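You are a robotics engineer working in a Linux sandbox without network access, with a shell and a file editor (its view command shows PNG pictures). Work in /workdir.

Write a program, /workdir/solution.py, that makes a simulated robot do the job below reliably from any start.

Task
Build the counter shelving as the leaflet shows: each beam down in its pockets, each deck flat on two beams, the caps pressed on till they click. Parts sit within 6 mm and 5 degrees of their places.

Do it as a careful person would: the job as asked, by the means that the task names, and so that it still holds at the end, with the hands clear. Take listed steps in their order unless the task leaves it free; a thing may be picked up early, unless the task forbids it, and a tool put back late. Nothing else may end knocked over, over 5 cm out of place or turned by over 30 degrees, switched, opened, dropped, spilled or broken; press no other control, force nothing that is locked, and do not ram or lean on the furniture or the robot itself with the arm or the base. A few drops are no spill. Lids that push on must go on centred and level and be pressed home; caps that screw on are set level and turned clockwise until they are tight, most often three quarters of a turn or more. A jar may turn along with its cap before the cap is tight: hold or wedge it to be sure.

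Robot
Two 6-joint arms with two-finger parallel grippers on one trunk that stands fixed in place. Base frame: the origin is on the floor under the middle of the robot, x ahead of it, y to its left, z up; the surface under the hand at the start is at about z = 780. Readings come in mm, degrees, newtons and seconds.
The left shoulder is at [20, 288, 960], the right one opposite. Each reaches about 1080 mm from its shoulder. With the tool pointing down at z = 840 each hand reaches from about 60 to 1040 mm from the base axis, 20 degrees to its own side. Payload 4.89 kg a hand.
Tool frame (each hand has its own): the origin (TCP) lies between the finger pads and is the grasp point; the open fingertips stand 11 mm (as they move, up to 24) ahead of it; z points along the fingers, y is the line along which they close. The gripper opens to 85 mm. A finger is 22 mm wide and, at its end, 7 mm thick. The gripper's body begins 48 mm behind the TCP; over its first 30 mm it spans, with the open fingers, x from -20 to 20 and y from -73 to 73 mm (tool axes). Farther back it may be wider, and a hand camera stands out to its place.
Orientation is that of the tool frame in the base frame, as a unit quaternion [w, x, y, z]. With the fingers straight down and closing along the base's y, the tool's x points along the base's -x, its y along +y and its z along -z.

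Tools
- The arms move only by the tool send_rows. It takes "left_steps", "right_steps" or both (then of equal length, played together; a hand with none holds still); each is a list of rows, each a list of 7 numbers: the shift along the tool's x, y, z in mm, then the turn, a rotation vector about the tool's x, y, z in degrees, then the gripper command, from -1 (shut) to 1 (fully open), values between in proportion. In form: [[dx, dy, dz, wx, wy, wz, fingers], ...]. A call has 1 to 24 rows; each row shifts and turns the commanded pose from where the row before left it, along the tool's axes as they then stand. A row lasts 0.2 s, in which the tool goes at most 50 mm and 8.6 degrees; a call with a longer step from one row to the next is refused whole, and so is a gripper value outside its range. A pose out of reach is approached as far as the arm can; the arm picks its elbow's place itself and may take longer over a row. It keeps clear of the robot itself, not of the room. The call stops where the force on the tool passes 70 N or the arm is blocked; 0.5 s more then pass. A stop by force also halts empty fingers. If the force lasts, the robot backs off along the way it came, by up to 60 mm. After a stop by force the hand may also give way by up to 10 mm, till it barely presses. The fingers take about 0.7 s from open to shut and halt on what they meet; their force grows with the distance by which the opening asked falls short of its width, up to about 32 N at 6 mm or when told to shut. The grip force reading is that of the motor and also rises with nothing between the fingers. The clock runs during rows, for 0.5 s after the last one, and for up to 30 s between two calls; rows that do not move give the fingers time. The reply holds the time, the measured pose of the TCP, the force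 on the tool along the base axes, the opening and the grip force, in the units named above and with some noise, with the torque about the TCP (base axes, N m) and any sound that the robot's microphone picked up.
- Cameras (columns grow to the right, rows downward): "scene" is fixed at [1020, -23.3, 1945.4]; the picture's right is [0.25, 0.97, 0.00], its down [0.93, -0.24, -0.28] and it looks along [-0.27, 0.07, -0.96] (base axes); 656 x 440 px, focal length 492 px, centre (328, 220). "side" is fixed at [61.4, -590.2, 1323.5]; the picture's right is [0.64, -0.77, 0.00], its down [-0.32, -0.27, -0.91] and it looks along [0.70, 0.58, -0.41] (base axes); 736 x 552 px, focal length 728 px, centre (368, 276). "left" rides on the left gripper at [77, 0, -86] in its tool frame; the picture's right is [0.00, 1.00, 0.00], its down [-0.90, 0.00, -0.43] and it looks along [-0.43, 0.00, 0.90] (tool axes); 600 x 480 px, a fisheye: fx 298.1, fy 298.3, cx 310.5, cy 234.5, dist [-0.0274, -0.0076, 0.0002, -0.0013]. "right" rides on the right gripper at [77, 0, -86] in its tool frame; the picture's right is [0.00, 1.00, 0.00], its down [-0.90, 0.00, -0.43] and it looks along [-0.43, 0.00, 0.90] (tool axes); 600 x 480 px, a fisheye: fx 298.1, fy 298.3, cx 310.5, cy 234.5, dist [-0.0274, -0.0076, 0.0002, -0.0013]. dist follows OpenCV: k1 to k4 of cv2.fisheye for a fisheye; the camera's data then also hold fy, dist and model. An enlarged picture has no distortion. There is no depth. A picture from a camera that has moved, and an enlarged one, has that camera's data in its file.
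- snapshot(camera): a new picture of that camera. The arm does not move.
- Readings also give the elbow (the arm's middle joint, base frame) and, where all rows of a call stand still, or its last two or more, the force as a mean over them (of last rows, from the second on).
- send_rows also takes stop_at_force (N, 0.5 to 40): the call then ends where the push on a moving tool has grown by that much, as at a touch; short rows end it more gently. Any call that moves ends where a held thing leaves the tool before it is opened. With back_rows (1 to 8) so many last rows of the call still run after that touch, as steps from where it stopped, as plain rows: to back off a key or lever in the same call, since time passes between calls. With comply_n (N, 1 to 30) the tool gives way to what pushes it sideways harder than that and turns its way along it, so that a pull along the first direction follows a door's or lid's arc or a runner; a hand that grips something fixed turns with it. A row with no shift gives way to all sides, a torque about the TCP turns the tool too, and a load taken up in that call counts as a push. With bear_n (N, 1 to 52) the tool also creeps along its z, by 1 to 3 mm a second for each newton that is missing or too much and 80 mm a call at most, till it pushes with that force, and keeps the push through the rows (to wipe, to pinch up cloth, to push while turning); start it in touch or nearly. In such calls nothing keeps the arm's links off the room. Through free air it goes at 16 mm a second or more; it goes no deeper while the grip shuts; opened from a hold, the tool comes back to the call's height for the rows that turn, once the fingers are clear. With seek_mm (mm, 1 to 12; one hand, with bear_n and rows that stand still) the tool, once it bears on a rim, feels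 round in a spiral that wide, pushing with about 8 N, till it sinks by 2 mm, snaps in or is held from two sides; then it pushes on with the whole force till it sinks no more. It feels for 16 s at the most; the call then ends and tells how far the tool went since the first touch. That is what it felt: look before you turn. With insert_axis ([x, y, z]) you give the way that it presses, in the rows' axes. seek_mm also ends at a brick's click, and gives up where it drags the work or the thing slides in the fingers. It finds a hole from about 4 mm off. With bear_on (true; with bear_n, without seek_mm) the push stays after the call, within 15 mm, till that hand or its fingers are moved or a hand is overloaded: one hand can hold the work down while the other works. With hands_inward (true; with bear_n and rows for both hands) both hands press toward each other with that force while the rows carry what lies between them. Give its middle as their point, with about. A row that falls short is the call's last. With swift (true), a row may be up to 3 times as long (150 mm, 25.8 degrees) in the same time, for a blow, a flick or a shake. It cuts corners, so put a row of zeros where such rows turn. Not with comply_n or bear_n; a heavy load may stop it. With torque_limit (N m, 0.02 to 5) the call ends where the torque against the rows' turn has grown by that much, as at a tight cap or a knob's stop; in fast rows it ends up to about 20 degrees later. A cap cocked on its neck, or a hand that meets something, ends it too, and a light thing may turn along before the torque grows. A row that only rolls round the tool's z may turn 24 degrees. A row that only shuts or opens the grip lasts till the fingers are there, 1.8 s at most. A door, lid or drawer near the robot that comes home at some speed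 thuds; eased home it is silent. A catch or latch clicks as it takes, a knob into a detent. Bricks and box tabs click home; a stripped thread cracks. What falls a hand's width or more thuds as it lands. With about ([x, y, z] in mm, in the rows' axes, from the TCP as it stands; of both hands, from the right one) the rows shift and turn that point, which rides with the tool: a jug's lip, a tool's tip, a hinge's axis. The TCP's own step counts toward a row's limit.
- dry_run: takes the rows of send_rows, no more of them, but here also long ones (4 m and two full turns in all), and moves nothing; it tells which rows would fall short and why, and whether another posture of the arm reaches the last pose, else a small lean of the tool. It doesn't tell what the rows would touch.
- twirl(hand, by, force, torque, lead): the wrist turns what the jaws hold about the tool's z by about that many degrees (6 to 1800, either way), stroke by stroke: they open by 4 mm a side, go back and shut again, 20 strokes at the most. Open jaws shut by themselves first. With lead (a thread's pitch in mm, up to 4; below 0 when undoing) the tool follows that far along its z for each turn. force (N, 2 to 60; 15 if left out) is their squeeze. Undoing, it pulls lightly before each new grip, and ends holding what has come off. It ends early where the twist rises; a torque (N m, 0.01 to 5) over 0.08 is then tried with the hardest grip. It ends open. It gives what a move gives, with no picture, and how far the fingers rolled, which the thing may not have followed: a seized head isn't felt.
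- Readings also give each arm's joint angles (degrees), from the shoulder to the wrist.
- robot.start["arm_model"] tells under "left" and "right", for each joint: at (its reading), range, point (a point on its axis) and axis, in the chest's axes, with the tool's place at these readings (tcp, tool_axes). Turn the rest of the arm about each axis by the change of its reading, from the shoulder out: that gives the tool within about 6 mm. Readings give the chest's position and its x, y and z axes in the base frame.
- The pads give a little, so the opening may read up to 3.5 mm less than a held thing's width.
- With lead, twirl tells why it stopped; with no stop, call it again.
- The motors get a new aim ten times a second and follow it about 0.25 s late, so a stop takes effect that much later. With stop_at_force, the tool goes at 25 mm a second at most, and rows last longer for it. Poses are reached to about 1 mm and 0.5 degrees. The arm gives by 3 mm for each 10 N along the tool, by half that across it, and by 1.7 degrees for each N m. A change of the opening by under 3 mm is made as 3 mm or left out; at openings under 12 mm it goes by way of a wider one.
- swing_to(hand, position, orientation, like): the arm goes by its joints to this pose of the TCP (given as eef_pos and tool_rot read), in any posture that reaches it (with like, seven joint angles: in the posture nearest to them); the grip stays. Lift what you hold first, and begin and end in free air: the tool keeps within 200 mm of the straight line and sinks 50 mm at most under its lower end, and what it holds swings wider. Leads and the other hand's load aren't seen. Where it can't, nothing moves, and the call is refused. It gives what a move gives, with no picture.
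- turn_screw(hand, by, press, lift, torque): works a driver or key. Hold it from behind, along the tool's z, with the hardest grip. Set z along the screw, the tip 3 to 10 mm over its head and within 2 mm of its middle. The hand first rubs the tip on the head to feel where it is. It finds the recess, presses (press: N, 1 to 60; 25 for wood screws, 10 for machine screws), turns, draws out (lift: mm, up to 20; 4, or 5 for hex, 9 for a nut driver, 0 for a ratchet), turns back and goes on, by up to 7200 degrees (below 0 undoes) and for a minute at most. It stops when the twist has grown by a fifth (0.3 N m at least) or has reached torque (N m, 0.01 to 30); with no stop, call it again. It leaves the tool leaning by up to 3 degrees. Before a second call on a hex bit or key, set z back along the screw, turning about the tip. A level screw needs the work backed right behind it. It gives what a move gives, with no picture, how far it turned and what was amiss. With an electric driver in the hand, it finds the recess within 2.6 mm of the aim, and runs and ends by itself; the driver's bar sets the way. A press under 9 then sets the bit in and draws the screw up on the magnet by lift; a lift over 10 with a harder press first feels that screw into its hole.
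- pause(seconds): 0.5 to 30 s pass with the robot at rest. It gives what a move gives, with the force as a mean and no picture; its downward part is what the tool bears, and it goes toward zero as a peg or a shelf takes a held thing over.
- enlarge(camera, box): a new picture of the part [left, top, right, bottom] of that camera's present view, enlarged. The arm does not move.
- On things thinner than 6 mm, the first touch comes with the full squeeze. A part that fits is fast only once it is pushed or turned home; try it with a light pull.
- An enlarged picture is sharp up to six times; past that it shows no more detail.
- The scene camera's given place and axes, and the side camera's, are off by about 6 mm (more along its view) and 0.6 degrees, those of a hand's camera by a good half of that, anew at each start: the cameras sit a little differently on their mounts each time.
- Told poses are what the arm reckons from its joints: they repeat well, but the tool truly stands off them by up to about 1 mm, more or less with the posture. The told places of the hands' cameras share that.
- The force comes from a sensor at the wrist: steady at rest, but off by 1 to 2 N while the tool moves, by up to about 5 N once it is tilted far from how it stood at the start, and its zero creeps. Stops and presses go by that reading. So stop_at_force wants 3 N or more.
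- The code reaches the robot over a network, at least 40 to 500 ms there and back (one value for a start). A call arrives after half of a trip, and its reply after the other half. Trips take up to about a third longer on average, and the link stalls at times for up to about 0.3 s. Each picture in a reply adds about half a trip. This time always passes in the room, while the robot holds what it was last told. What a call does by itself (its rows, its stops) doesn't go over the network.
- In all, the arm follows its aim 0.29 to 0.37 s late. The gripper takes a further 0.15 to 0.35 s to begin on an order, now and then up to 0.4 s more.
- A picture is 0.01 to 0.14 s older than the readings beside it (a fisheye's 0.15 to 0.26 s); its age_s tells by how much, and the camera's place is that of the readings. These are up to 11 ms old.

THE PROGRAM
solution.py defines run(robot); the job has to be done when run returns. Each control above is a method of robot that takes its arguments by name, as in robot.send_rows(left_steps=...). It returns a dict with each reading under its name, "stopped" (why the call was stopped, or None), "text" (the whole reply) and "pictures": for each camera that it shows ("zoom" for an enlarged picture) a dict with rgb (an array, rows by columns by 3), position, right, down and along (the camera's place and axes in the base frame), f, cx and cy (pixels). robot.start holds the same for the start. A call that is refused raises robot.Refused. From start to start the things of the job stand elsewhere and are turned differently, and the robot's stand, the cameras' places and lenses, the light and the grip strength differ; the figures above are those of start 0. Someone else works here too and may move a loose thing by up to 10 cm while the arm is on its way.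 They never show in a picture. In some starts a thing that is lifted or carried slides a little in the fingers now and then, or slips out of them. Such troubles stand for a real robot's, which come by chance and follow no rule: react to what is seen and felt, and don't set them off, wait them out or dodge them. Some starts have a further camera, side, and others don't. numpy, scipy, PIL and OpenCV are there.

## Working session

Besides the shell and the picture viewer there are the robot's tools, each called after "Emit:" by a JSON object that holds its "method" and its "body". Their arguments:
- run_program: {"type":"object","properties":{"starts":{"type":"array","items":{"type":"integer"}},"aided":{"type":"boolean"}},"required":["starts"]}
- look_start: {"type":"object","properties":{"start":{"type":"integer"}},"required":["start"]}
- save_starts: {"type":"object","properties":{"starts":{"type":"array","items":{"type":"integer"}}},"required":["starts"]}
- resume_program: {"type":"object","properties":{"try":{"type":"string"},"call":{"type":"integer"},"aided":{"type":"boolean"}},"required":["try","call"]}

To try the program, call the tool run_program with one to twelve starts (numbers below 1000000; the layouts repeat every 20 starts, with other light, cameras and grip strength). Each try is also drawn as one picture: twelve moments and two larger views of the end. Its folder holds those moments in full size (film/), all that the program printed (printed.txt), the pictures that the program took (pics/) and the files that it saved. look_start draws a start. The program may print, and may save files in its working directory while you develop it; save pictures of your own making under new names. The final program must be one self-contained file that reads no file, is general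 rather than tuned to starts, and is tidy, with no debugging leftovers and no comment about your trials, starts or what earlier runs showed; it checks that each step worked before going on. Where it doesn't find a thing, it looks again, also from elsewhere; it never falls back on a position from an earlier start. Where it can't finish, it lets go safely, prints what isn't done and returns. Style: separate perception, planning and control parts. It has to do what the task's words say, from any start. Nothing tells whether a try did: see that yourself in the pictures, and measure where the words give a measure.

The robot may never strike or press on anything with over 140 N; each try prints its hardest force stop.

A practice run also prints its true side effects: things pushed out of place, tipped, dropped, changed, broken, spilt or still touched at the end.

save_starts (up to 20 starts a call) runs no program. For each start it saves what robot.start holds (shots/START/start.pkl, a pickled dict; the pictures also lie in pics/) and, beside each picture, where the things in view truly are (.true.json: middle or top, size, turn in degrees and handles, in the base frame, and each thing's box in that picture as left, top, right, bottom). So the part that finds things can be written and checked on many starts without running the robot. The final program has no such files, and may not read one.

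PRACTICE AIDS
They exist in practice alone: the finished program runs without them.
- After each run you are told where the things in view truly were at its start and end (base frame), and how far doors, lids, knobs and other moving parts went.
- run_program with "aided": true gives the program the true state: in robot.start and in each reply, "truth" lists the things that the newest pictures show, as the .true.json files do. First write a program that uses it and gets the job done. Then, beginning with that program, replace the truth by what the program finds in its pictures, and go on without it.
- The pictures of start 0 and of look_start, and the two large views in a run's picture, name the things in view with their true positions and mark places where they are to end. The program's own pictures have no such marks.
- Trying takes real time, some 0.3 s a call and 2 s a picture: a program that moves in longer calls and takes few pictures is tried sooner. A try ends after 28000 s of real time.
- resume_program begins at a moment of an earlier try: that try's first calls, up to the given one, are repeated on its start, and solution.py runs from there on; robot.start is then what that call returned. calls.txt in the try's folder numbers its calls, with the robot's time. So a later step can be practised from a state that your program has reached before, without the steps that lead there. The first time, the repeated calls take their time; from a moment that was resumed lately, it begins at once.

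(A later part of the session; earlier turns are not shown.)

```bash
cd /workdir; cat src/m_watch.py src/n_handle.py
```

```text
# ---------------------------------------------------------------- control: keeping the scene up to date

SEAT_SLACK = {POST: np.array([2.0, 2.0, 8.0, 1.0, 1.0, 1.0]), BEAM: np.array([2.0, 2.0, 6.0, 0.3, 4.0, 1.0]),
              DECK: np.array([3.0, 3.0, 5.0, 3.0, 3.0, 2.0]), CAP: np.array([1.0, 1.0, 4.0, 1.0, 1.0, 1.0])}
UNKNOWN_BENCH = Shape("bench", [block((560, 1500), (-1200, 1200), (0, TABLE_Z + 265))])


def box_round(place, reach, height):
    """Two corners of the space over the bench round a place."""
    return np.r_[np.maximum(place - reach, BENCH[0])[:2], TABLE_Z], np.r_[np.minimum(place + reach, BENCH[1])[:2], TABLE_Z + height]


class Lookout:
    """Moves the hands' cameras about and keeps the scene true to what they show."""

    def __init__(self, rig):
        self.rig, self.scene = rig, None

    @property
    def free_arms(self):
        return [arm for arm in self.rig.arms.values() if not arm.load]

    def solids(self):
        return self.scene.solids() if self.scene else Solids([Thing(UNKNOWN_BENCH, np.eye(4)), Thing(TRUNK, np.eye(4))])

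    def overview(self):
        views = []
        for arm in self.free_arms:
            arm.other.park(self.solids())
            for q in overview_postures(arm.space(self.solids()), arm.side):
                if arm.go(q, self.solids()):
                    views.append(self.rig.picture(arm.side, OVERVIEW_CROP))
        return views

    def survey(self):
        """Calibrates the cameras and finds everything on the bench."""
        for arm in self.rig.arms.values():
            arm.straight(shifted(arm.aim, max(TABLE_Z + 370 - arm.aim[2, 3], 0) * Z), 40.0)
        views = self.overview()
        calibrate(views)
        learn_table_tone(views)
        stand = find_stand(views)
        known = [stand] if stand else []
        tray = find_tray(views, known)
        base = tray and find_base(views, known, shifted(tray.T, PLATE_THICKNESS * Z))
        if not base:
            raise Trouble("the base plate wasn't found")
        self.scene = Scene(tray, stand, base)
        self.detect(views)
        self.scene.clutter = Clutter(views, self.scene.things(), tray)
        self.peek(views, POST)

    def detect(self, views, low=BENCH[0], high=BENCH[1] + 63 * Z):
        """Adds to the scene the missing parts that the views show between two corners."""
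        for shape in filter(self.scene.missing, COUNTS):
            found = find_parts(shape, views, self.scene.things(), self.scene.missing(shape), low, high)
            log("found", shape.kind, [(part.at, part.merit) for part in found] if len(found) < 3 else len(found))
            self.scene.loose += found

    def peek(self, views, shape):
        """Looks into the places that the views leave hidden, while a part of this shape is missing."""
        views, done = list(views), np.zeros((1, 3))
        for _ in range(3):
            spots = hidden_places(self.scene, views)
            spots = spots[spatial.distance.cdist(spots, done).min(1) > 100]
            if len(spots) < 4 or not self.scene.missing(shape):
                return
            close = spatial.distance.cdist(spots, spots) < 130
            spots = spots[close[close.sum(1).argmax()]]
            done = np.vstack([done, spots.mean(0)])
            log("peek", done[-1], len(spots))
            views += self.views(self.free_arms, spots, 260.0, 3)
            self.detect(views, *box_round(done[-1], 280, 63))

    def search(self, shape):
        """Looks over the whole bench again."""
        views = self.overview()
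        self.refresh(views)
        self.detect(views)
        self.detect(views, *box_round(self.scene.base.at, 170, 290))
        self.peek(views, shape)

    def view(self, arms, points, distance, earlier=(), subject=None):
        """A picture of some points from the best new side that one of the arms can reach, or None."""
        hiders, options = Solids(self.scene.things(subject)), []
        for arm in arms:
            space = Space(arm.kinematics, self.solids(), arm.parked_other, arm.opening, arm.load)
            found = viewpoints(space, arm.q, points, hiders, distance, new_side([view.eye for view in earlier]))
            options += [(cost, arm, q) for cost, q in itertools.islice(found, 3)]
        for _, arm, q in sorted(options, key=lambda option: option[0]):
            arm.other.park(self.solids())
            if arm.go(q, self.solids()):
                return self.rig.picture_of(arm, padded(points, 28))
        return None

    def views(self, arms, points, distance, count, subject=None):
        views = []
        for _ in range(count):
            views += filter(None, [self.view(arms, points, distance, views, subject)])
        return views

    def inspect(self, part, arm):
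        """Looks closely at a loose part. Tells whether it lies about where it was thought to."""
        points = part.spheres()[::1 + len(part.shape.spheres) // 24, :3]
        views = self.views([arm], points, VIEW_DISTANCE[part.shape.kind], 2, part)
        others = self.scene.things(part)
        tries = [fit(part, views, others), fit_part(part.shape, part.T, views, others)]
        tries = [way_up(tried, views, others) if part.shape is CAP else tried for tried in tries]
        merits = [merit(tried, views, others) for tried in tries]
        log("inspect", part.shape.kind, part.at, merits, [gap(t.T, part.T) for t in tries])
        if max(merits) > 0.45:
            part.T = tries[int(merits[1] > merits[0] + 0.01)].T
            self.refresh(views, part)
            return True
        self.scene.loose.remove(part)
        self.search_near(part.at, views)
        return False

    def refresh(self, views, *without):
        """Fits the loose parts that these views show well, and forgets those that have gone."""
        for part in [part for part in self.scene.loose if not any(part is other for other in without)]:
            others = self.scene.things(part)
            shown = [len(s.edges) for s in sightings_of(part, views, others)]
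            if sum(shown) > 0.3 * len(part.shape.edges):
                fitted = fit(part, views, others, slack=np.array([3.0, 3.0, 3.0, 4.0, 4.0, 4.0]))
                if fitted.score > 0.55 and len(shown) > 1:
                    part.T = fitted.T
                elif fitted.score < 0.35 and colour_share(part, views, others) < 0.4:
                    log("gone", part.shape.kind, part.at, fitted.score)
                    self.scene.loose.remove(part)

    def search_near(self, place, views=()):
        """Looks for missing parts within a good hand's length of a place."""
        points = place * (1, 1, 0) + sheet((-150, 150), (-150, 150), 75) + (TABLE_Z + 30) * Z
        views = [*views, *self.views(self.free_arms, points, 330.0, 3)]
        self.refresh(views)
        self.detect(views, *box_round(place, 260, 63))
        if np.linalg.norm((place - self.scene.base.at)[:2]) < 250:
            self.detect(views, *box_round(self.scene.base.at, 170, 290))

    def glance(self, part, arm):
        """A last look at a part from just before the touch, to see that it is still there."""
        views, others = self.pictures_of(arm, padded(part.spheres()[:, :3], 20)), self.scene.things(part)
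        if shown_edges(part, views, others) < 25:
            return
        fitted = fit(part, views, others, (4, 2, 1), np.full(6, 1.5))
        log("glance", fitted.score, fitted.support, fitted.at - part.at, gap(fitted.T, part.T)[1])
        if fitted.score < 0.4:
            raise Trouble(f"a {part.shape.kind} has moved")
        part.T = fitted.T

    def watch(self, arm, tools, points):
        """Sets the other hand's camera beside the way that an arm is about to go. Tells whether it could."""
        helper, solids = arm.other, self.solids()
        postures = filter(lambda q: q is not None, (arm.space(solids).posture(T) for T in tools))
        swept = np.vstack([arm.spheres(q) for q in (arm.q, *postures)]) + (0, 0, 0, 12)
        hiders = Solids([*self.scene.things(), arm.hand(tools[-1])])
        space = Space(helper.kinematics, solids, swept, helper.width)
        found = viewpoints(space, helper.q, points, hiders, 300.0, along_level(unit(tools[-1][:3, 1] * (1, 1, 0) - 0.01 * X)))
        return any(helper.go(q, solids) for _, q in itertools.islice(found, 3))

    def find_load(self, arm, views):
        """Fits the part in a hand to pictures. Tells whether they agree with where it is then taken to be."""
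        held, others = arm.held(), self.scene.things()
        closing = np.abs(arm.load.T[1, :3]) > 0.7
        loose, tight = np.r_[np.where(closing, 1.5, 8.0), np.where(closing, 10.0, 1.0)], np.r_[[1.0] * 3, np.where(closing, 0.05, 0.5)]
        side_on = shown_edges(held, [view for view in views if view.camera is not self.rig.cameras[arm.side]], others) > 20
        best = fit(held, views, others, (4, 3, 1.5, 1), loose if side_on or held.shape in (POST, DECK) else tight)
        if best.score < 0.7:
            slips = [arm.T @ pose((x, 0, z + 12), rot(Y, turn)) @ pose(-12 * Z) @ arm.load.T
                     for turn in both(0, 5, 11, 20, 30) for x, z in ((0, 0), (7, 0), (-7, 0), (0, 7))]
            other = best_fit([Thing(held.shape, T) for T in slips], views, others, (6, 4, 2, 1), loose)
            best = other if other.score > best.score + (0.03 if side_on else 0.25) else best
        log("load", len(views), side_on, best.score, best.support, inv(held.T) @ best.T)
        if best.score > 0.3:
            arm.load.T = inv(arm.T) @ best.T
        return best.score > 0.3 or shown_edges(held, views, others) < 25

    def find_shelving(self, views, side_views=(), hiders=()):
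        """Fits the shelving to a hand's pictures, ties the other hand's to it, and finds the lean of each post."""
        scene = self.scene
        others = [*scene.things(*scene.shelving()), *hiders]
        for group in (views, side_views):
            whole = joined(scene.shelving())
            if shown_edges(whole, group, others) < 35:
                log("shelving not in view")
                continue
            whole = fit(whole, group, others, (5, 3, 1.5, 1), np.array([3.0, 3.0, 1.5, 0.2, 0.2, 0.7]))
            log("shelving", whole.score, whole.support, inv(scene.base.T) @ whole.T)
            if whole.score < 0.35:
                raise Trouble("the shelving isn't where it was")
            if group is views:
                scene.move_shelving(whole.T)
            for view in group:
                view.registration = scene.base.T @ inv(whole.T) @ view.registration
        for slot, post in scene.built.items():
            if slot.shape is POST:
                fitted = fit(post, [*views, *side_views], [*scene.things(post), *hiders], (3, 1.5, 1), np.array([0.7, 0.7, 0.3, 0.3, 0.3, 0.3]))
                if fitted.score > 0.5 and fitted.support > 25:
                    post.T = fitted.T
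                log("  post", slot.i, slot.j, fitted.score, fitted.support, apply(inv(scene.base.T) @ post.T, 125 * Z) - apply(slot.local, 125 * Z))

    def seated(self, slot, T, views):
        """Whether a part lies at its seat T, going by these views or, if they leave a doubt, by closer ones."""
        others = self.scene.things(self.scene.built.get(slot))
        for closer in (False, True):
            if closer:
                self.scene.built[slot] = Thing(slot.shape, T)
                views = self.views(self.free_arms, apply(T, WATCHED[slot.shape]), 260.0, 3, self.scene.built[slot])
                del self.scene.built[slot]
                self.find_shelving(views, hiders=[Thing(slot.shape, T)])
            part = fit(Thing(slot.shape, T), views, others, (5, 3, 1.5, 1), SEAT_SLACK[slot.shape])
            distance, angle = gap(part.T, T)
            log("SEATED", slot, part.score, part.support, inv(T) @ part.T)
            if part.score > 0.45 and distance < 3.5 and angle < 3.5:
                return True
        self.detect(views, *box_round(self.scene.base.at, 170, 290))
        for part in self.scene.loose:
            if part.shape is slot.shape and any(np.all(np.less(gap(part.T @ S, T), (4, 5))) for S in part.shape.symmetries):
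                self.scene.loose.remove(part)
                return True
        return False

    def pictures_of(self, arm, *groups):
        """A picture from where the hand stands of each group of points that its camera can see."""
        pictures = (self.rig.picture_of(arm, points) for points in groups)
        return [picture for picture in pictures if picture]


# ---------------------------------------------------------------- control: handling parts

ENTRY = {POST: SOCKET_DEPTH, BEAM: POCKET_HEIGHT, DECK: DECK_CLEAT, CAP: CAP_HEIGHT - CAP_ROOF}
DRAG_PRESS, GIVE = 5.0, 0.5


class Handler:
    """Takes parts, draws them nearer, lays them down and builds them in."""

    def __init__(self, rig, lookout):
        self.rig, self.lookout = rig, lookout

    @property
    def scene(self):
        return self.lookout.scene

    def travel(self, arm, T, opening=None):
        solids = self.scene.solids()
        arm.other.park(solids)
        if opening is not None:
            arm.back_off(solids)
            arm.set_opening(opening)
        q = arm.kinematics.posture(T)
        if q is None or not arm.go(q, solids):
            raise Trouble(f"the {arm.side} arm has no way there")

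    @contextlib.contextmanager
    def attempt(self, arm, T):
        """Notes a failure at the tool pose T, and then backs the hand out the way it came."""
        try:
            yield
        except Trouble:
            self.scene.failures.append(T)
            arm.retrace()
            raise

    def take(self, pick):
        arm, part, planned = pick.arm, pick.part, pick.T
        with self.attempt(arm, planned):
            self.travel(arm, shifted(planned, pick.back), pick.opening)
        self.lookout.glance(part, arm)
        T = pick.T
        with self.attempt(arm, T):
            arm.reach(shifted(T, 28 * unit(pick.back)), 14.0)
            stopped = arm.reach(T, 5.0, stop_at_force=6)
            log("approach", stopped, inv(T) @ arm.T, arm.force)
            if stopped and gap(arm.T, T)[0] > 3:
                raise Trouble(f"the fingers met something on the way to a {part.shape.kind}")
            self.lift(pick, [shifted(P, T[:3, 3] - planned[:3, 3]) for P in pick.lifts])
        self.lookout.find_load(arm, self.lookout.pictures_of(arm, padded(arm.held().spheres()[:, :3], 25)))

    def lift(self, pick, poses):
        """Shuts the fingers on a part and draws it out; puts it back if it doesn't come."""
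        arm, part, grasp, mark = pick.arm, pick.part, pick.grasp, len(pick.arm.trail)
        try:
            arm.set_opening(0)
            log("shut", arm.width, grasp.width, arm.force, arm.reading("gripper_force"))
            if not -4.0 < arm.width - grasp.width < 5.0:
                raise Trouble(f"the fingers didn't shut on a {part.shape.kind}")
            self.scene.loose.remove(part)
            arm.load, arm.grip = Thing(part.shape, grasp.held), arm.width
            for P in poses:
                arm.creep(P, 12.0)
            log("lifted", arm.width, arm.force)
            if not -4.0 < arm.width - grasp.width < 1.5:
                raise Trouble(f"a {part.shape.kind} lies askew in the fingers")
        except Lost:
            raise
        except Trouble:
            arm.retrace(mark)
            if arm.load:
                self.scene.loose.append(part)
            arm.load = None
            arm.set_opening(pick.opening)
            raise

    def release(self, arm):
        arm.load = None
        arm.set_opening(arm.width + 14)
        arm.straight(arm.aim @ pose(-30 * Z), 5.0, 1, stop_at_force=8)
        arm.trail = []

    def put_down(self, arm, placing):
        above, down = (P @ inv(arm.load.T) for P in placing.poses)
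        with self.attempt(arm, down):
            self.travel(arm, above)
            self.lookout.find_load(arm, self.lookout.pictures_of(arm, padded(arm.held().spheres()[:, :3], 25)))
            down = placing.poses[-1] @ inv(arm.load.T)
            arm.creep(shifted(down, 35 * Z))
            stopped = arm.reach(shifted(down, -10 * Z), 4.0, stop_at_force=5)
            log("put down", stopped, arm.T[2, 3] - down[2, 3])
            if arm.T[2, 3] - down[2, 3] > 15:
                raise Trouble(f"something lies where a {arm.load.shape.kind} was to go")
        self.scene.loose.append(arm.held())
        self.release(arm)

    def drag(self, drag):
        """Sets the shut fingertips on a part and draws it along, keeping a light press on it."""
        arm, part, before = drag.arm, drag.part, drag.part.T
        with self.attempt(arm, drag.tools[0]):
            self.travel(arm, shifted(drag.tools[0], 12 * Z), 0)
        self.lookout.glance(part, arm)
        with self.attempt(arm, drag.tools[0]):
            first = shifted(drag.tools[0], (part.at - before[:3, 3]) * (1, 1, 0))
            arm.creep(shifted(first, 10 * Z))
            arm.rest()
            unloaded = arm.force
            stopped = arm.reach(shifted(first, -12 * Z), 2.0, 1, stop_at_force=3)
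            log("touch", stopped, arm.T[:3, 3] - first[:3, 3], arm.force - unloaded)
            if not stopped:
                raise Trouble(f"the fingertips didn't meet a {part.shape.kind}")
        arm.straight(shifted(arm.aim, -DRAG_PRESS * GIVE * Z), 2.0, 2)
        level, step, done = arm.T[2, 3], drag.tools[1][:3, 3] - drag.tools[0][:3, 3], 0
        while done < len(drag.tools) - 1:
            push = arm.force - unloaded
            log("  drag", done, arm.T[:3, 3] - first[:3, 3], push)
            if np.linalg.norm(push[:2]) > 12 or arm.T[2, 3] < level - 7:
                break
            rise = np.clip(0.7 * GIVE * (push[2] - DRAG_PRESS), -3, 3)
            if arm.straight(shifted(arm.aim, step + rise * Z), 5.0, 2, stop_at_force=14):
                break
            done += 1
        arm.straight(shifted(arm.T, 12 * Z), 5.0, 1)
        self.scene.failures.append(drag.tools[0])
        part.T = blend(before, drag.end, done / (len(drag.tools) - 1))

    def look_at_work(self, arm, watched, close):
        """Pictures of the shelving and the held part, by the working hand and by the one that watches."""
        whole, spots = [thing.corners() for thing in self.scene.shelving()], []
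        if arm.load:
            held = arm.held()
            whole.append(padded(held.spheres()[::4, :3], 15))
            spots = [padded(spot, 22) for spot in apply(held.T, SIGHTS[held.shape]) if close and arm.sees(spot)]
        return (self.lookout.pictures_of(arm, np.vstack(whole), *spots[:1]),
                self.lookout.pictures_of(arm.other, np.vstack(whole)) if watched else [])

    def align(self, arm, slot, offset, watched, close):
        """Brings the held part to a pose given from its seat, going by the hands' cameras."""
        for _ in range(3):
            views, side_views = self.look_at_work(arm, watched, close)
            self.lookout.find_shelving(views, side_views, [arm.held()])
            if not self.lookout.find_load(arm, views + side_views):
                raise Trouble(f"the {slot} isn't where the fingers took it")
            goal = self.scene.seat(slot) @ offset
            distance, angle = gap(arm.held().T, goal)
            log("align", goal[:3, 3] - arm.held().at, angle)
            if angle > 8 and not Planner(self.scene, arm.held(), [arm]).insertion(arm, held_grasp(arm)):
                raise Trouble(f"the {slot} has turned too far in the fingers")
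            arm.creep(goal @ inv(arm.load.T), speed=4.0)
            if distance < 2.5 and angle < 1.5:
                return

    def descend(self, arm, slot, offset):
        """Lowers the held part onto its seat, with more force only once it has entered. Tells whether it got there."""
        seat = self.scene.seat(slot) @ offset
        for force in (6, 12, 20):
            stopped = arm.reach(shifted(seat, -7 * Z) @ inv(arm.load.T), 3.0, 1, stop_at_force=force)
            height = arm.held().at[2] - seat[2, 3]
            log("descend", force, bool(stopped), arm.held().at - seat[:3, 3], arm.force, arm.reading("wrist_torque"))
            if not stopped or height < 2.5 or height > ENTRY[slot.shape] - 4:
                break
        return bool(stopped) and height < (4 if slot.shape is CAP else 2.5)

    def press(self, arm, most):
        """Presses straight down, harder step by step, till a click is heard. Tells whether there was one."""
        start, heard = arm.aim, len(self.rig.sounds)
        for depth in np.arange(2.5, 40, 2.5):
            stopped = arm.straight(shifted(start, -depth * Z), 2.5, 2)
            log("  press", depth, arm.T[2, 3] - start[2, 3], arm.force, self.rig.sounds[heard:])
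            if stopped or self.clicked(heard) or arm.force[2] > most or arm.T[2, 3] < start[2, 3] - 12:
                break
        arm.straight(arm.T, 5.0, 2)
        return self.clicked(heard)

    def clicked(self, since):
        return any("snap" in sound or "click" in sound for sound in self.rig.sounds[since:])

    def insert(self, arm, placing):
        slot, heard = placing.slot, len(self.rig.sounds)
        offsets = [inv(self.scene.seat(slot)) @ P for P in placing.poses]
        tools = [P @ inv(arm.load.T) for P in placing.poses]
        with self.attempt(arm, tools[-1]):
            self.travel(arm, tools[0])
            points = np.vstack([apply(placing.poses[k], WATCHED[slot.shape]) for k in (0, -2, -1)])
            watched = self.lookout.watch(arm, [tools[-1] @ pose(-45 * Z), *tools], points)
            log("watched", watched, (arm.other.T @ CAMERA_MOUNT)[:3, 3] - placing.poses[-1][:3, 3])
            self.align(arm, slot, offsets[0], watched, False)
            for offset in offsets[1:-1]:
                arm.creep(self.scene.seat(slot) @ offset @ inv(arm.load.T))
                self.align(arm, slot, offset, watched, True)
            for retries in (2, 1, 0):
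                mark = len(arm.trail)
                if self.descend(arm, slot, offsets[-1]):
                    break
                if not retries:
                    raise Trouble(f"the {slot} doesn't go in")
                arm.retrace(mark)
                self.align(arm, slot, offsets[-2], watched, True)
        if slot.shape is CAP and not self.clicked(heard):
            self.press(arm, 36)
        self.release(arm)
        views, side_views = self.look_at_work(arm, watched, False)
        self.lookout.find_shelving(views, side_views, [Thing(slot.shape, self.scene.seat(slot) @ offsets[-1])])
        seat = self.scene.seat(slot) @ offsets[-1]
        if not self.lookout.seated(slot, seat, views + side_views):
            raise Trouble(f"the {slot} isn't in its place")
        self.scene.built[slot] = Thing(slot.shape, seat)
        if slot.shape is CAP and not self.clicked(heard):
            self.scene.unclicked.append(slot)

    def press_home(self, slot):
        """Presses a cap that sits on its post with the shut fingertips. Tells whether it clicked."""
        top = apply(self.scene.built[slot].T, CAP_HEIGHT / 2 * Z)
        arm, T = fingertip_press(self.scene, self.lookout.free_arms, top)
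        with self.attempt(arm, T):
            self.travel(arm, shifted(T, 25 * Z), 0)
            self.lookout.find_shelving(self.look_at_work(arm, False, False)[0])
            T = shifted(T, apply(self.scene.built[slot].T, CAP_HEIGHT / 2 * Z) - top)
            arm.creep(shifted(T, 12 * Z))
            if not arm.reach(shifted(T, -8 * Z), 3.0, 1, stop_at_force=5):
                raise Trouble(f"the fingertips didn't meet the {slot}")
            clicked = self.press(arm, 56)
        arm.straight(shifted(arm.aim, 30 * Z), 10.0, 1)
        return clicked
```

```bash
cd /workdir; cat src/p_job.py tmp/dev.py tmp/sum.sh tmp/build.sh; ls runs/026_start13 | head -50
```

```text
# ---------------------------------------------------------------- the job

MOST_MOVES, MOST_SEARCHES = 30, 3


class Job:
    """Works through the leaflet. Each move is chosen from the scene as it then is, so that a failed one is made good."""

    def __init__(self, rig):
        self.rig, self.arms = rig, list(rig.arms.values())
        self.lookout = Lookout(rig)
        self.handler = Handler(rig, self.lookout)
        self.inspected, self.insertions, self.searches = [], 0, 0

    @property
    def scene(self):
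        return self.lookout.scene

    def build(self):
        """Makes moves till the shelving is done, or till they no longer lead anywhere."""
        moves, built = 0, 0
        while moves < MOST_MOVES and self.searches <= MOST_SEARCHES and self.undone():
            try:
                self.move()
            except Trouble as trouble:
                log("TROUBLE", trouble)
                self.inspected = []
            moves += 1
            if self.scene and len(self.scene.built) > built:
                moves, built, self.searches = 0, len(self.scene.built), 0
            checkpoint(self)

    def undone(self):
        slots = [slot for step in leaflet() for slot in step]
        return [slot for slot in slots if not self.scene or slot not in self.scene.built or slot in self.scene.unclicked]

    def move(self):
        if not self.scene:
            self.searches += 1
            return self.lookout.survey()
        if not self.scene.open_slots():
            return self.finish_cap(self.scene.unclicked[0])
        arm = next((arm for arm in self.arms if arm.load), None)
        try:
            return self.deliver(arm) if arm else self.fetch(self.scene.open_slots()[0].shape)
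        except Lost as lost:
            log("LOST", lost.place)
            self.lookout.search_near(lost.place)
            raise

    def fetch(self, shape):
        """Takes a part of this shape, or does what brings one nearer to being taken."""
        parts = [part for part in self.scene.loose if part.shape is shape]
        move = next_move(self.scene, self.arms, parts) or next_move(self.scene, self.arms, in_the_way(self.scene, parts))
        if move and move.part not in self.inspected:
            if not self.lookout.inspect(move.part, move.arm):
                return
            self.inspected.append(move.part)
            again = next_move(self.scene, self.arms, [move.part])
            if type(again) is not type(move) or again.cost > move.cost + 15:
                return
            move = again
        if not move:
            return self.look_again(shape, parts)
        self.inspected, self.insertions = [], 0
        log("MOVE", type(move).__name__, move.part.shape.kind, move.part.T, move.arm.side, move.cost, move.grasp.T if isinstance(move, Pick) else move.end)
        if isinstance(move, Pick):
            self.handler.take(move)
        else:
            self.handler.drag(move)

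    def look_again(self, shape, parts):
        """Where no move is in sight: looks closely at the parts that are known, then for those that aren't."""
        part = next((part for part in parts if part not in self.inspected), None)
        if part:
            self.inspected.append(part)
            self.lookout.inspect(part, min(self.arms, key=lambda arm: np.linalg.norm(arm.shoulder - part.at)))
        else:
            self.searches += 1
            self.scene.failures.clear()
            self.lookout.search(shape)

    def deliver(self, arm):
        """Builds the held part in if that is due and the grasp allows it, and else lays it down."""
        planner, grasp = Planner(self.scene, arm.held(), self.arms), held_grasp(arm)
        due = self.scene.open_slots()[0].shape is arm.load.shape and self.insertions < 2
        placing = due and planner.insertion(arm, grasp)
        if placing:
            self.insertions += 1
            log("INSERT", placing.slot, placing.cost)
            return self.handler.insert(arm, placing)
        placing = planner.staging(arm, grasp)
        if not placing:
            raise Trouble(f"there is no place to lay a {arm.load.shape.kind} down")
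        log("STAGE", placing.poses[-1])
        return self.handler.put_down(arm, placing)

    def finish_cap(self, slot):
        self.searches += 1
        if self.handler.press_home(slot):
            self.scene.unclicked.remove(slot)
            self.searches = 0

    def wind_up(self):
        """Lays down what is still held, and takes both hands clear."""
        for arm in self.arms:
            with contextlib.suppress(Trouble):
                if arm.load:
                    self.insertions = math.inf
                    self.deliver(arm)
            with contextlib.suppress(Trouble):
                arm.park(self.lookout.solids())


def run(robot):
    job = Job(Rig(robot))
    job.build()
    job.wind_up()
    undone = job.undone()
    print("Not done: " + ", ".join(map(str, undone)) if undone else "The shelving is built.")


import pickle, os, time
LOG = []
def _fmt(v):
    if isinstance(v, np.ndarray) and v.ndim == 0: v = float(v)
    if isinstance(v, np.ndarray) and v.shape == (4, 4): return _fmt(np.r_[v[:3, 3], turn_of(v[:3, :3])])
    if isinstance(v, (np.ndarray, list, tuple)): return '[' + ' '.join(_fmt(x) for x in v) + ']'
    if isinstance(v, (float, np.floating)): return f'{v:.2f}' if abs(v) < 10 else f'{v:.1f}'
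    return str(v)
RIG = []
def log(*a):
    with open('log.txt', 'a') as f:
        f.write((f'c{RIG[0].ncall} p{RIG[0].npic} t{RIG[0].reply["time_s"]:.0f} ' if RIG else '') + ' '.join(_fmt(x) for x in a) + '\n')
_init, _call, _pic = Rig.__init__, Rig.call, Rig.picture
def _i(s, robot):
    s.ncall = s.npic = 0
    _init(s, robot); RIG[:] = [s]
def _c(s, control, **k):
    s.ncall += 1; r = _call(s, control, **k)
    extra = [l[:130] for l in r['text'].split('\n') if not l.startswith(('time_s', 'left', 'right', 'chest')) and 'as much as was asked' not in l]
    if extra: log('   reply', extra, [k for k in r if not k.startswith(('time_s', 'left', 'right', 'chest', 'stopped', 'text', 'pictures'))])
    return r
def _p(s, name, crop):
    s.ncall += 1; s.npic += 1; v = _pic(s, name, crop)
    pickle.dump((name, v.opening, [b.T for b in v.blockers], [a.width for a in s.arms.values()]), open(f'v{s.npic:03d}.pkl', 'wb'))
    return v
Rig.__init__, Rig.call, Rig.picture = _i, _c, _p
SHAPES = {s.kind: s for s in (POST, BEAM, DECK, CAP, BASE, TRAY, STAND)}
def dump(rig, scene, name='state.pkl', clutter=False):
    pickle.dump({'cams': {n: (c.correction, c.table_tone) for n, c in rig.cameras.items()},
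                 'things': [t and (t.shape.kind, t.T) for t in [scene.tray, scene.stand, scene.base] + scene.loose],
                 'built': [((s.shape.kind, s.i, s.j, s.level), t.T) for s, t in scene.built.items()],
                 'clutter': scene.clutter.distance.astype(np.float16) if clutter else None}, open(name, 'wb'))
def restore(rig, name, first=None):
    d = pickle.load(open(name, 'rb'))
    for n, (c, t) in d['cams'].items():
        if rig and n in rig.cameras: rig.cameras[n].correction, rig.cameras[n].table_tone = c, t
    th = [t and Thing(SHAPES[t[0]], t[1]) for t in d['things']]
    sc = Scene(*th[:3]); sc.loose = th[3:]
    for t in sc.loose:
        if t.shape is BEAM and t.T[2, 2] < -0.7: pass
    sc.clutter = Clutter.__new__(Clutter)
    sc.clutter.distance = (pickle.load(open(first, 'rb')) if first else d)['clutter'].astype(np.float32)
    sc.built = {Slot(SHAPES[k], i, j, l): Thing(SHAPES[k], T) for (k, i, j, l), T in d['built']}
    for t in sc.things(): t.T = pose(t.at, Rotation.from_matrix(t.T[:3, :3]).as_matrix())
    return sc
def resumed(robot, name):
    import json
    first = pickle.load(open('/workdir/shots/0/start.pkl', 'rb')); d = '/workdir/runs/' + name + '/pics/000_'; d = d if os.path.exists(d + 'left.json') else sorted(__import__('glob').glob('/workdir/runs/*_' + name.split('_')[1] + '/pics/000_left.json'))[-1][:-9]
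    st = dict(robot.pause(seconds=0.5)); st['arm_model'] = robot.start.get('arm_model', first['arm_model'])
    st['pictures'] = {n: dict(json.load(open(d + n + '.json')), rgb=cv2.imread(d + n + '.png')) for n in ('left', 'right', 'scene')}
    robot.start = st
    return Rig(robot)
def checkpoint(job):
    if not job.scene or any(a.load for a in job.arms): return
    n = len(job.scene.built); dump(job.rig, job.scene, f'state_c{job.rig.ncall}.pkl', True); log('CHECKPOINT built', n, 'real', round(time.time() - T0), 'cpu', round(time.process_time()))
T0 = time.time()
def resume_job(robot, name, call):
    job = Job(resumed(robot, name)); job.lookout.scene = restore(job.rig, f'/workdir/runs/{name}/state_c{call}.pkl'); job.rig.ncall = call + 1; return job
#!/bin/bash
# usage: sum.sh RUNDIR  : short account of a run
grep -e MOVE -e TROUBLE -e LOST -e STAGE -e found -e peek -e gone -e reply /workdir/runs/$1/log.txt | grep -v -e 'stopped: .*by more than' | sed -e 's/\.[0-9]* / /g' -e 's/\.[0-9]*\]/]/g' -e 's/ p[0-9]* t[0-9]*//' | cut -c1-${2:-120}; grep CHECKP /workdir/runs/$1/log.txt | tail -1
#!/bin/bash
# usage: build.sh extra.py ...   (concatenates src + extras into solution.py)
cd /workdir; cat src/*.py "$@" > solution.py; python3 -m py_compile solution.py
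calls.txt
film
film.png
log.txt
pics
printed.txt
solution.py
state_c1011.pkl
state_c1022.pkl
state_c1042.pkl
state_c1053.pkl
state_c1067.pkl
state_c1086.pkl
state_c1097.pkl
state_c1113.pkl
state_c1124.pkl
state_c1144.pkl
state_c1155.pkl
state_c124.pkl
state_c143.pkl
state_c154.pkl
state_c175.pkl
state_c186.pkl
state_c214.pkl
state_c225.pkl
state_c245.pkl
state_c256.pkl
state_c276.pkl
state_c28.pkl
state_c298.pkl
state_c334.pkl
state_c374.pkl
state_c389.pkl
state_c446.pkl
state_c487.pkl
state_c524.pkl
state_c566.pkl
state_c60.pkl
state_c605.pkl
state_c637.pkl
state_c679.pkl
state_c718.pkl
state_c738.pkl
state_c749.pkl
state_c768.pkl
state_c779.pkl
state_c797.pkl
state_c808.pkl
state_c823.pkl
state_c842.pkl
```

```bash
cd /workdir; tmp/sum.sh 026_start13 150 | head -70; grep -e touch -e '  drag' runs/026_start13/log.txt | head -120 | cut -c1-130
```

```text
c28 found post 4
c28 found beam 6
c28 found deck 3
c28 found cap 4
c33 MOVE Pick post [811 -184 817 49 -101 -79] right 15 [0 21 59 90 -90 52]
c65 MOVE Pick post [973 -206 914 -0 -0 106] right 10 [0 21 2 90 90 -52]
c98 MOVE Pick post [918 -391 795 51 91 102] right 51 [0 21 40 58 58 -75]
c130 MOVE Drag post [1035 -98 791 85 36 33] right 91 [1046 -231 791 78 54 51]
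c154 found post [[[1041 -103 790] 0]]
c158 MOVE Drag post [1040 -104 791 85 35 33] right 91 [1052 -237 791 78 54 51]
c186 found post [[[1038 -165 790] 0]]
c191 MOVE Drag post [1038 -165 790 88 22 19] right 90 [1033 -341 790 90 3 0]
c225 found post [[[1018 -339 788] 0]]
c229 MOVE Drag post [1018 -339 788 -11 122 -122] right 90 [1062 -362 788 -12 -120 120]
c256 found post [[[1070 -364 788] 0]]
c261 MOVE Drag post [1070 -364 787 89 -5 -5] right 90 [1017 -370 787 88 -18 -19]
c282 MOVE Pick post [1016 -367 789 89 -17 -17] right 9 [0 21 2 90 90 -52]
c298 TROUBLE the right hand met something
c302 MOVE Pick post [1017 -367 787 88 -17 -18] right 16 [0 21 -15 90 90 -52]
c339 MOVE Pick beam [796 -278 799 -1 -1 90] right 19 [6 0 25 179 0 18]
c380 MOVE Pick beam [697 -268 814 -0 4 90] right 4 [-12 -0 17 180 0 0]
c386    reply [stopped in row 1 (right hand): the held thing left the tool; the commanded pose is now the measured one] []
c389 TROUBLE the fingers didn't shut on a beam
c393 MOVE Pick beam [697 -266 810 -2 6 89] right 8 [-6 -0 19 -0 -168 -0]
c439 TROUBLE the shelving isn't where it was
c439 STAGE [740 -423 791 0 0 0]
c450 MOVE Pick beam [664 -278 798 -0 -1 90] right 22 [6 0 25 179 0 18]
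c493 MOVE Pick deck [814 374 794 0 0 89] left 4 [0 0 32 127 127 0]
c529 MOVE Pick beam [740 -422 792 0 0 -0] right 2 [5 0 19 -0 -168 -0]
c571 MOVE Pick beam [764 -278 799 -2 -2 90] right 19 [-5 0 25 179 0 18]
c610 MOVE Pick deck [698 376 794 -0 -0 89] left 4 [0 0 32 127 127 0]
c643 MOVE Pick beam [731 -278 800 -3 -3 90] right 13 [-9 0 25 0 156 0]
c684 MOVE Pick beam [829 -278 800 -2 -2 90] right 12 [9 0 25 -0 -156 -0]
c723 MOVE Drag deck [967 360 790 5 0 166] left 90 [972 419 790 5 -0 141]
c749 found deck [[[967 359 791] 0]]
c753 MOVE Drag deck [967 361 790 5 0 166] left 90 [964 427 790 4 -0 137]
c779 found deck [[[967 359 791] 0]]
c783 MOVE Drag deck [968 361 790 5 0 167] left 90 [965 415 790 5 -0 141]
c808 found deck [[[966 359 790] 0]]
c812 MOVE Drag deck [966 358 791 5 -2 165] left 90 [965 256 791 -5 0 -159]
c828 MOVE Drag deck [966 359 790 6 -1 165] left 90 [977 441 790 5 -2 145]
c853 found deck [[[979 379 791] 0]]
c857 MOVE Drag deck [979 379 790 -0 3 4] left 90 [977 318 790 -1 3 36]
c883 found deck [[[979 378 791] 0]]
c887 MOVE Drag deck [980 378 790 -0 4 3] left 90 [978 317 790 -1 4 35]
c913 found deck [[[981 377 790] 0]]
c917 MOVE Drag deck [981 378 789 0 3 2] left 90 [979 317 789 -1 3 35]
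c941 found deck [[[981 377 790] 0]]
c945 MOVE Drag deck [981 376 791 0 3 2] left 90 [941 361 791 0 3 10]
c968 found deck [[[981 377 790] 0]]
c972 MOVE Drag deck [981 376 791 0 3 2] left 90 [941 361 791 0 3 10]
c995 found deck [[[981 377 789] 0]]
c999 MOVE Drag deck [981 376 791 0 3 2] left 90 [941 361 791 0 3 10]
c1022 found deck [[[981 377 790] 0]]
c1026 MOVE Drag deck [982 376 790 0 3 3] left 90 [949 456 790 -0 4 34]
c1053 found deck [[[980 381 791] 0]]
c1057 MOVE Drag deck [980 381 790 0 3 5] left 90 [978 318 790 -0 3 37]
c1072 MOVE Drag deck [981 381 790 3 3 5] left 90 [978 319 790 2 4 37]
c1097 found deck [[[981 379 791] 0]]
c1101 MOVE Drag deck [981 379 791 1 3 5] left 90 [941 364 791 1 3 12]
c1124 found deck [[[981 380 790] 0]]
c1128 MOVE Drag deck [980 380 790 0 3 4] left 90 [959 467 790 -0 3 35]
c1155 found deck [[[975 420 790] 0]]
c1155 p382 t2418 CHECKPOINT built 12 real 3047 cpu 462
c137 p53 t306 touch stopped in row 9 (right hand): the force on the tool changed by as much as was asked; the commanded pose now l
c138 p53 t308   drag 0 [-0.22 0.08 -2.48] [0.30 1.20 3.40]
c139 p53 t310   drag 1 [-0.02 -13.5 -2.38] [0.80 3.20 3.90]
c140 p53 t312   drag 2 [-0.02 -30.3 -5.98] [0.00 1.00 1.20]
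c141 p53 t314   drag 3 [0.28 -44.6 -7.58] [0.50 0.30 -0.60]
c142 p53 t315   drag 4 [0.38 -59.5 -9.78] [0.30 1.20 -0.90]
c166 p61 t387 touch stopped in row 9 (right hand): the force on the tool changed by as much as was asked; the commanded pose now l
c167 p61 t389   drag 0 [-0.48 0.60 -1.62] [-0.30 0.00 4.60]
c168 p61 t391   drag 1 [0.02 -13.8 -1.52] [0.40 3.10 3.80]
c169 p61 t393   drag 2 [0.22 -29.3 -1.52] [0.30 1.50 5.50]
c170 p61 t395   drag 3 [-0.28 -43.6 -1.72] [1.10 3.70 4.70]
c171 p61 t397   drag 4 [0.12 -59.6 -2.92] [-0.70 0.70 3.10]
c172 p61 t399   drag 5 [-0.18 -74.5 -5.42] [0.20 0.90 -0.80]
c173 p61 t401   drag 6 [0.42 -89.4 -6.82] [-0.60 0.70 -0.20]
c174 p61 t402   drag 7 [0.32 -103.3 -8.82] [1.20 3.50 -0.20]
c199 p69 t466 touch stopped in row 10 (right hand): the force on the tool changed by as much as was asked; the commanded pose now 
c200 p69 t467   drag 0 [-0.51 0.05 -1.74] [-0.60 0.10 4.00]
c201 p69 t469   drag 1 [-4.01 -12.4 -1.74] [0.80 2.20 3.00]
c202 p69 t471   drag 2 [-8.11 -27.2 -1.54] [-0.10 2.00 4.40]
c203 p69 t473   drag 3 [-11.9 -41.6 -1.84] [1.00 2.50 4.50]
c204 p69 t475   drag 4 [-15.7 -55.8 -1.74] [1.30 2.30 5.00]
c205 p69 t476   drag 5 [-19.4 -70.6 -1.74] [0.70 2.20 3.90]
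c206 p69 t478   drag 6 [-23.1 -85.5 -1.74] [1.00 1.20 4.60]
c207 p69 t480   drag 7 [-27.5 -99.8 -1.74] [2.00 1.90 5.00]
c208 p69 t482   drag 8 [-31.4 -113.7 -1.84] [1.70 2.30 4.80]
c209 p69 t484   drag 9 [-35.6 -128.5 -2.04] [0.50 2.50 4.80]
c210 p69 t486   drag 10 [-39.2 -142.5 -2.04] [-0.30 1.30 5.30]
c211 p69 t488   drag 11 [-43.4 -157.2 -2.04] [1.50 2.00 4.50]
c212 p69 t490   drag 12 [-47.2 -172.3 -2.04] [1.40 0.70 6.20]
c237 p77 t554 touch stopped in row 8 (right hand): the force on the tool changed by as much as was asked; the commanded pose now l
c238 p77 t555   drag 0 [0.15 0.23 -0.67] [-0.10 0.00 5.40]
c239 p77 t557   drag 1 [13.8 -3.57 -0.77] [-1.40 0.00 3.70]
c240 p77 t559   drag 2 [28.4 -6.67 -0.57] [-2.30 0.70 5.60]
c241 p77 t561   drag 3 [43.3 -11.1 -0.57] [-1.50 1.10 4.70]
c242 p77 t563   drag 4 [57.1 -14.8 -0.57] [-1.90 2.00 5.70]
c243 p77 t565   drag 5 [71.6 -19.6 -0.77] [-2.30 0.90 4.80]
c269 p85 t637 touch stopped in row 9 (right hand): the force on the tool changed by as much as was asked; the commanded pose now l
c270 p85 t639   drag 0 [-0.55 0.46 -0.79] [0.00 -0.40 4.90]
c271 p85 t641   drag 1 [-14.4 0.86 -1.09] [2.50 0.60 4.50]
c272 p85 t643   drag 2 [-29.9 0.76 -0.99] [2.90 0.30 4.50]
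c273 p85 t644   drag 3 [-44.7 0.96 -1.09] [3.60 0.10 4.90]
c274 p85 t646   drag 4 [-59.2 0.76 -0.89] [2.50 0.40 4.70]
c731 p267 t1503 touch stopped in row 10 (left hand): the force on the tool changed by as much as was asked; the commanded pose now
c732 p267 t1505   drag 0 [-0.35 0.20 -1.93] [0.00 -0.10 5.20]
c733 p267 t1507   drag 1 [-0.25 13.4 -1.93] [-0.90 -3.50 4.30]
c734 p267 t1509   drag 2 [-0.05 28.6 -1.53] [-0.30 -3.40 5.10]
c735 p267 t1511   drag 3 [0.15 43.3 -1.33] [0.20 -3.40 4.80]
c736 p267 t1512   drag 4 [0.25 57.1 -1.23] [0.00 -4.30 6.60]
c761 p275 t1567 touch stopped in row 9 (left hand): the force on the tool changed by as much as was asked; the commanded pose now 
c762 p275 t1569   drag 0 [-0.13 0.04 -1.26] [-0.80 0.10 5.60]
c763 p275 t1571   drag 1 [3.47 13.9 -3.06] [0.30 -0.40 2.70]
c764 p275 t1573   drag 2 [7.47 29.2 -4.66] [-0.40 -0.10 -0.20]
c765 p275 t1574   drag 3 [11.5 43.6 -6.06] [-0.30 -0.70 0.40]
c766 p275 t1576   drag 4 [15.3 58.1 -7.96] [-0.30 -0.80 0.20]
c767 p275 t1578   drag 5 [19.5 72.6 -9.46] [-0.10 -0.50 0.10]
c790 p283 t1626 touch stopped in row 9 (left hand): the force on the tool changed by as much as was asked; the commanded pose now 
c791 p283 t1628   drag 0 [0.15 -0.28 -0.96] [-0.80 -0.40 6.10]
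c792 p283 t1629   drag 1 [3.45 13.9 -2.06] [0.10 -1.00 3.70]
c793 p283 t1631   drag 2 [7.85 28.2 -3.86] [0.60 0.10 0.30]
c794 p283 t1633   drag 3 [11.7 42.3 -4.96] [0.90 -0.90 0.10]
c795 p283 t1635   drag 4 [15.5 57.4 -7.16] [0.60 -0.20 -0.30]
c820 p291 t1697 touch stopped in row 8 (left hand): the force on the tool changed by as much as was asked; the commanded pose now 
c821 p291 t1698   drag 0 [-0.02 -0.28 -1.80] [-1.00 -0.40 3.60]
c835 p294 t1731 touch stopped in row 8 (left hand): the force on the tool changed by as much as was asked; the commanded pose now 
c836 p294 t1732   drag 0 [0.28 -0.04 -1.31] [-1.40 -0.60 5.50]
c837 p294 t1734   drag 1 [3.58 13.7 -1.11] [-1.60 -1.20 4.40]
c838 p294 t1736   drag 2 [7.98 29.6 -3.11] [-1.00 -0.70 2.80]
c839 p294 t1738   drag 3 [12.3 43.6 -4.81] [0.10 -0.20 0.00]
c840 p294 t1740   drag 4 [16.0 58.5 -7.31] [0.00 -0.30 0.40]
c841 p294 t1742   drag 5 [20.2 72.7 -8.51] [-0.20 -0.30 -0.10]
c864 p302 t1793 touch stopped in row 8 (left hand): the force on the tool changed by as much as was asked; the commanded pose now 
c865 p302 t1794   drag 0 [0.55 -0.04 -1.46] [-1.40 0.20 6.40]
c866 p302 t1796   drag 1 [4.05 -14.4 -2.86] [-0.60 0.60 1.70]
c867 p302 t1798   drag 2 [7.95 -29.2 -4.66] [-0.30 0.70 0.10]
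c868 p302 t1800   drag 3 [11.8 -43.3 -6.56] [-0.20 0.20 0.10]
c869 p302 t1802   drag 4 [15.5 -57.7 -8.36] [0.00 0.40 0.10]
c870 p302 t1804   drag 5 [19.3 -72.3 -10.5] [0.10 0.30 0.30]
c894 p310 t1855 touch stopped in row 8 (left hand): the force on the tool changed by as much as was asked; the commanded pose now 
c895 p310 t1857   drag 0 [0.20 0.38 -1.60] [-1.40 -0.90 6.00]
c896 p310 t1858   drag 1 [4.10 -13.9 -3.60] [0.30 1.50 2.70]
c897 p310 t1860   drag 2 [8.20 -28.1 -4.80] [0.00 -0.30 0.10]
c898 p310 t1862   drag 3 [11.9 -42.5 -6.60] [-0.90 0.20 -0.40]
c899 p310 t1864   drag 4 [16.0 -57.3 -7.60] [-0.10 0.10 0.10]
c900 p310 t1866   drag 5 [19.9 -71.6 -10.1] [-0.40 0.40 0.10]
c924 p318 t1919 touch stopped in row 8 (left hand): the force on the tool changed by as much as was asked; the commanded pose now 
c925 p318 t1920   drag 0 [0.37 -0.05 -0.35] [-0.10 -0.50 4.00]
c926 p318 t1922   drag 1 [3.87 -13.7 -2.45] [0.00 1.20 1.90]
c927 p318 t1924   drag 2 [8.17 -29.2 -3.95] [0.00 0.30 -0.30]
c928 p318 t1926   drag 3 [12.0 -43.8 -5.65] [0.20 0.60 -0.30]
c929 p318 t1928   drag 4 [15.6 -57.4 -8.05] [0.20 0.20 -0.20]
c952 p326 t1977 touch stopped in row 9 (left hand): the force on the tool changed by as much as was asked; the commanded pose now 
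c953 p326 t1978   drag 0 [0.81 0.37 -2.33] [-0.60 -0.60 4.10]
c954 p326 t1980   drag 1 [-11.4 -5.93 -2.43] [1.90 2.50 4.70]
c955 p326 t1982   drag 2 [-25.2 -14.4 -4.03] [0.90 1.50 3.30]
c979 p334 t2034 touch stopped in row 9 (left hand): the force on the tool changed by as much as was asked; the commanded pose now 
c980 p334 t2035   drag 0 [0.23 -0.17 -1.99] [-0.80 0.10 4.10]
c981 p334 t2037   drag 1 [-12.2 -6.77 -1.89] [1.60 2.50 4.30]
c982 p334 t2039   drag 2 [-25.9 -15.7 -5.49] [0.20 -0.30 0.40]
c1006 p342 t2090 touch stopped in row 9 (left hand): the force on the tool changed by as much as was asked; the commanded pose now
c1007 p342 t2092   drag 0 [-0.15 0.63 -2.03] [0.10 -0.10 5.30]
c1008 p342 t2093   drag 1 [-12.8 -5.57 -2.53] [2.20 2.70 5.30]
c1009 p342 t2095   drag 2 [-26.1 -14.4 -4.53] [1.00 0.60 -0.30]
c1033 p350 t2148 touch stopped in row 9 (left hand): the force on the tool changed by as much as was asked; the commanded pose now
c1034 p350 t2150   drag 0 [0.14 0.03 -1.91] [0.20 0.30 4.50]
c1035 p350 t2152   drag 1 [-6.56 13.1 -2.81] [1.50 -1.50 3.50]
c1036 p350 t2154   drag 2 [-14.3 26.2 -5.01] [0.90 0.30 -0.60]
c1037 p350 t2156   drag 3 [-22.1 39.5 -7.21] [0.40 0.30 -0.40]
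c1038 p350 t2158   drag 4 [-29.4 51.9 -7.51] [0.80 -2.30 3.00]
c1039 p350 t2160   drag 5 [-36.2 63.8 -7.21] [2.20 -3.50 4.20]
c1040 p350 t2162   drag 6 [-43.9 77.5 -7.21] [3.30 -3.90 4.90]
c1064 p358 t2217 touch stopped in row 8 (left hand): the force on the tool changed by as much as was asked; the commanded pose now
c1065 p358 t2219   drag 0 [0.25 -0.43 -1.23] [-1.20 -0.80 6.40]
c1080 p361 t2257 touch stopped in row 7 (left hand): the force on the tool changed by as much as was asked; the commanded pose now
c1081 p361 t2258   drag 0 [-0.32 0.36 1.06] [-0.70 -0.50 5.50]
c1082 p361 t2260   drag 1 [3.48 -14.2 -1.44] [0.00 0.10 1.40]
c1083 p361 t2262   drag 2 [7.68 -28.8 -2.74] [0.00 -0.20 -0.40]
c1084 p361 t2264   drag 3 [11.2 -43.6 -5.14] [-0.80 -0.10 -0.70]
c1085 p361 t2266   drag 4 [15.2 -58.1 -7.04] [0.00 0.20 -0.40]
c1108 p369 t2319 touch stopped in row 9 (left hand): the force on the tool changed by as much as was asked; the commanded pose now
c1109 p369 t2320   drag 0 [-0.14 0.12 -2.57] [-1.10 0.00 5.90]
```

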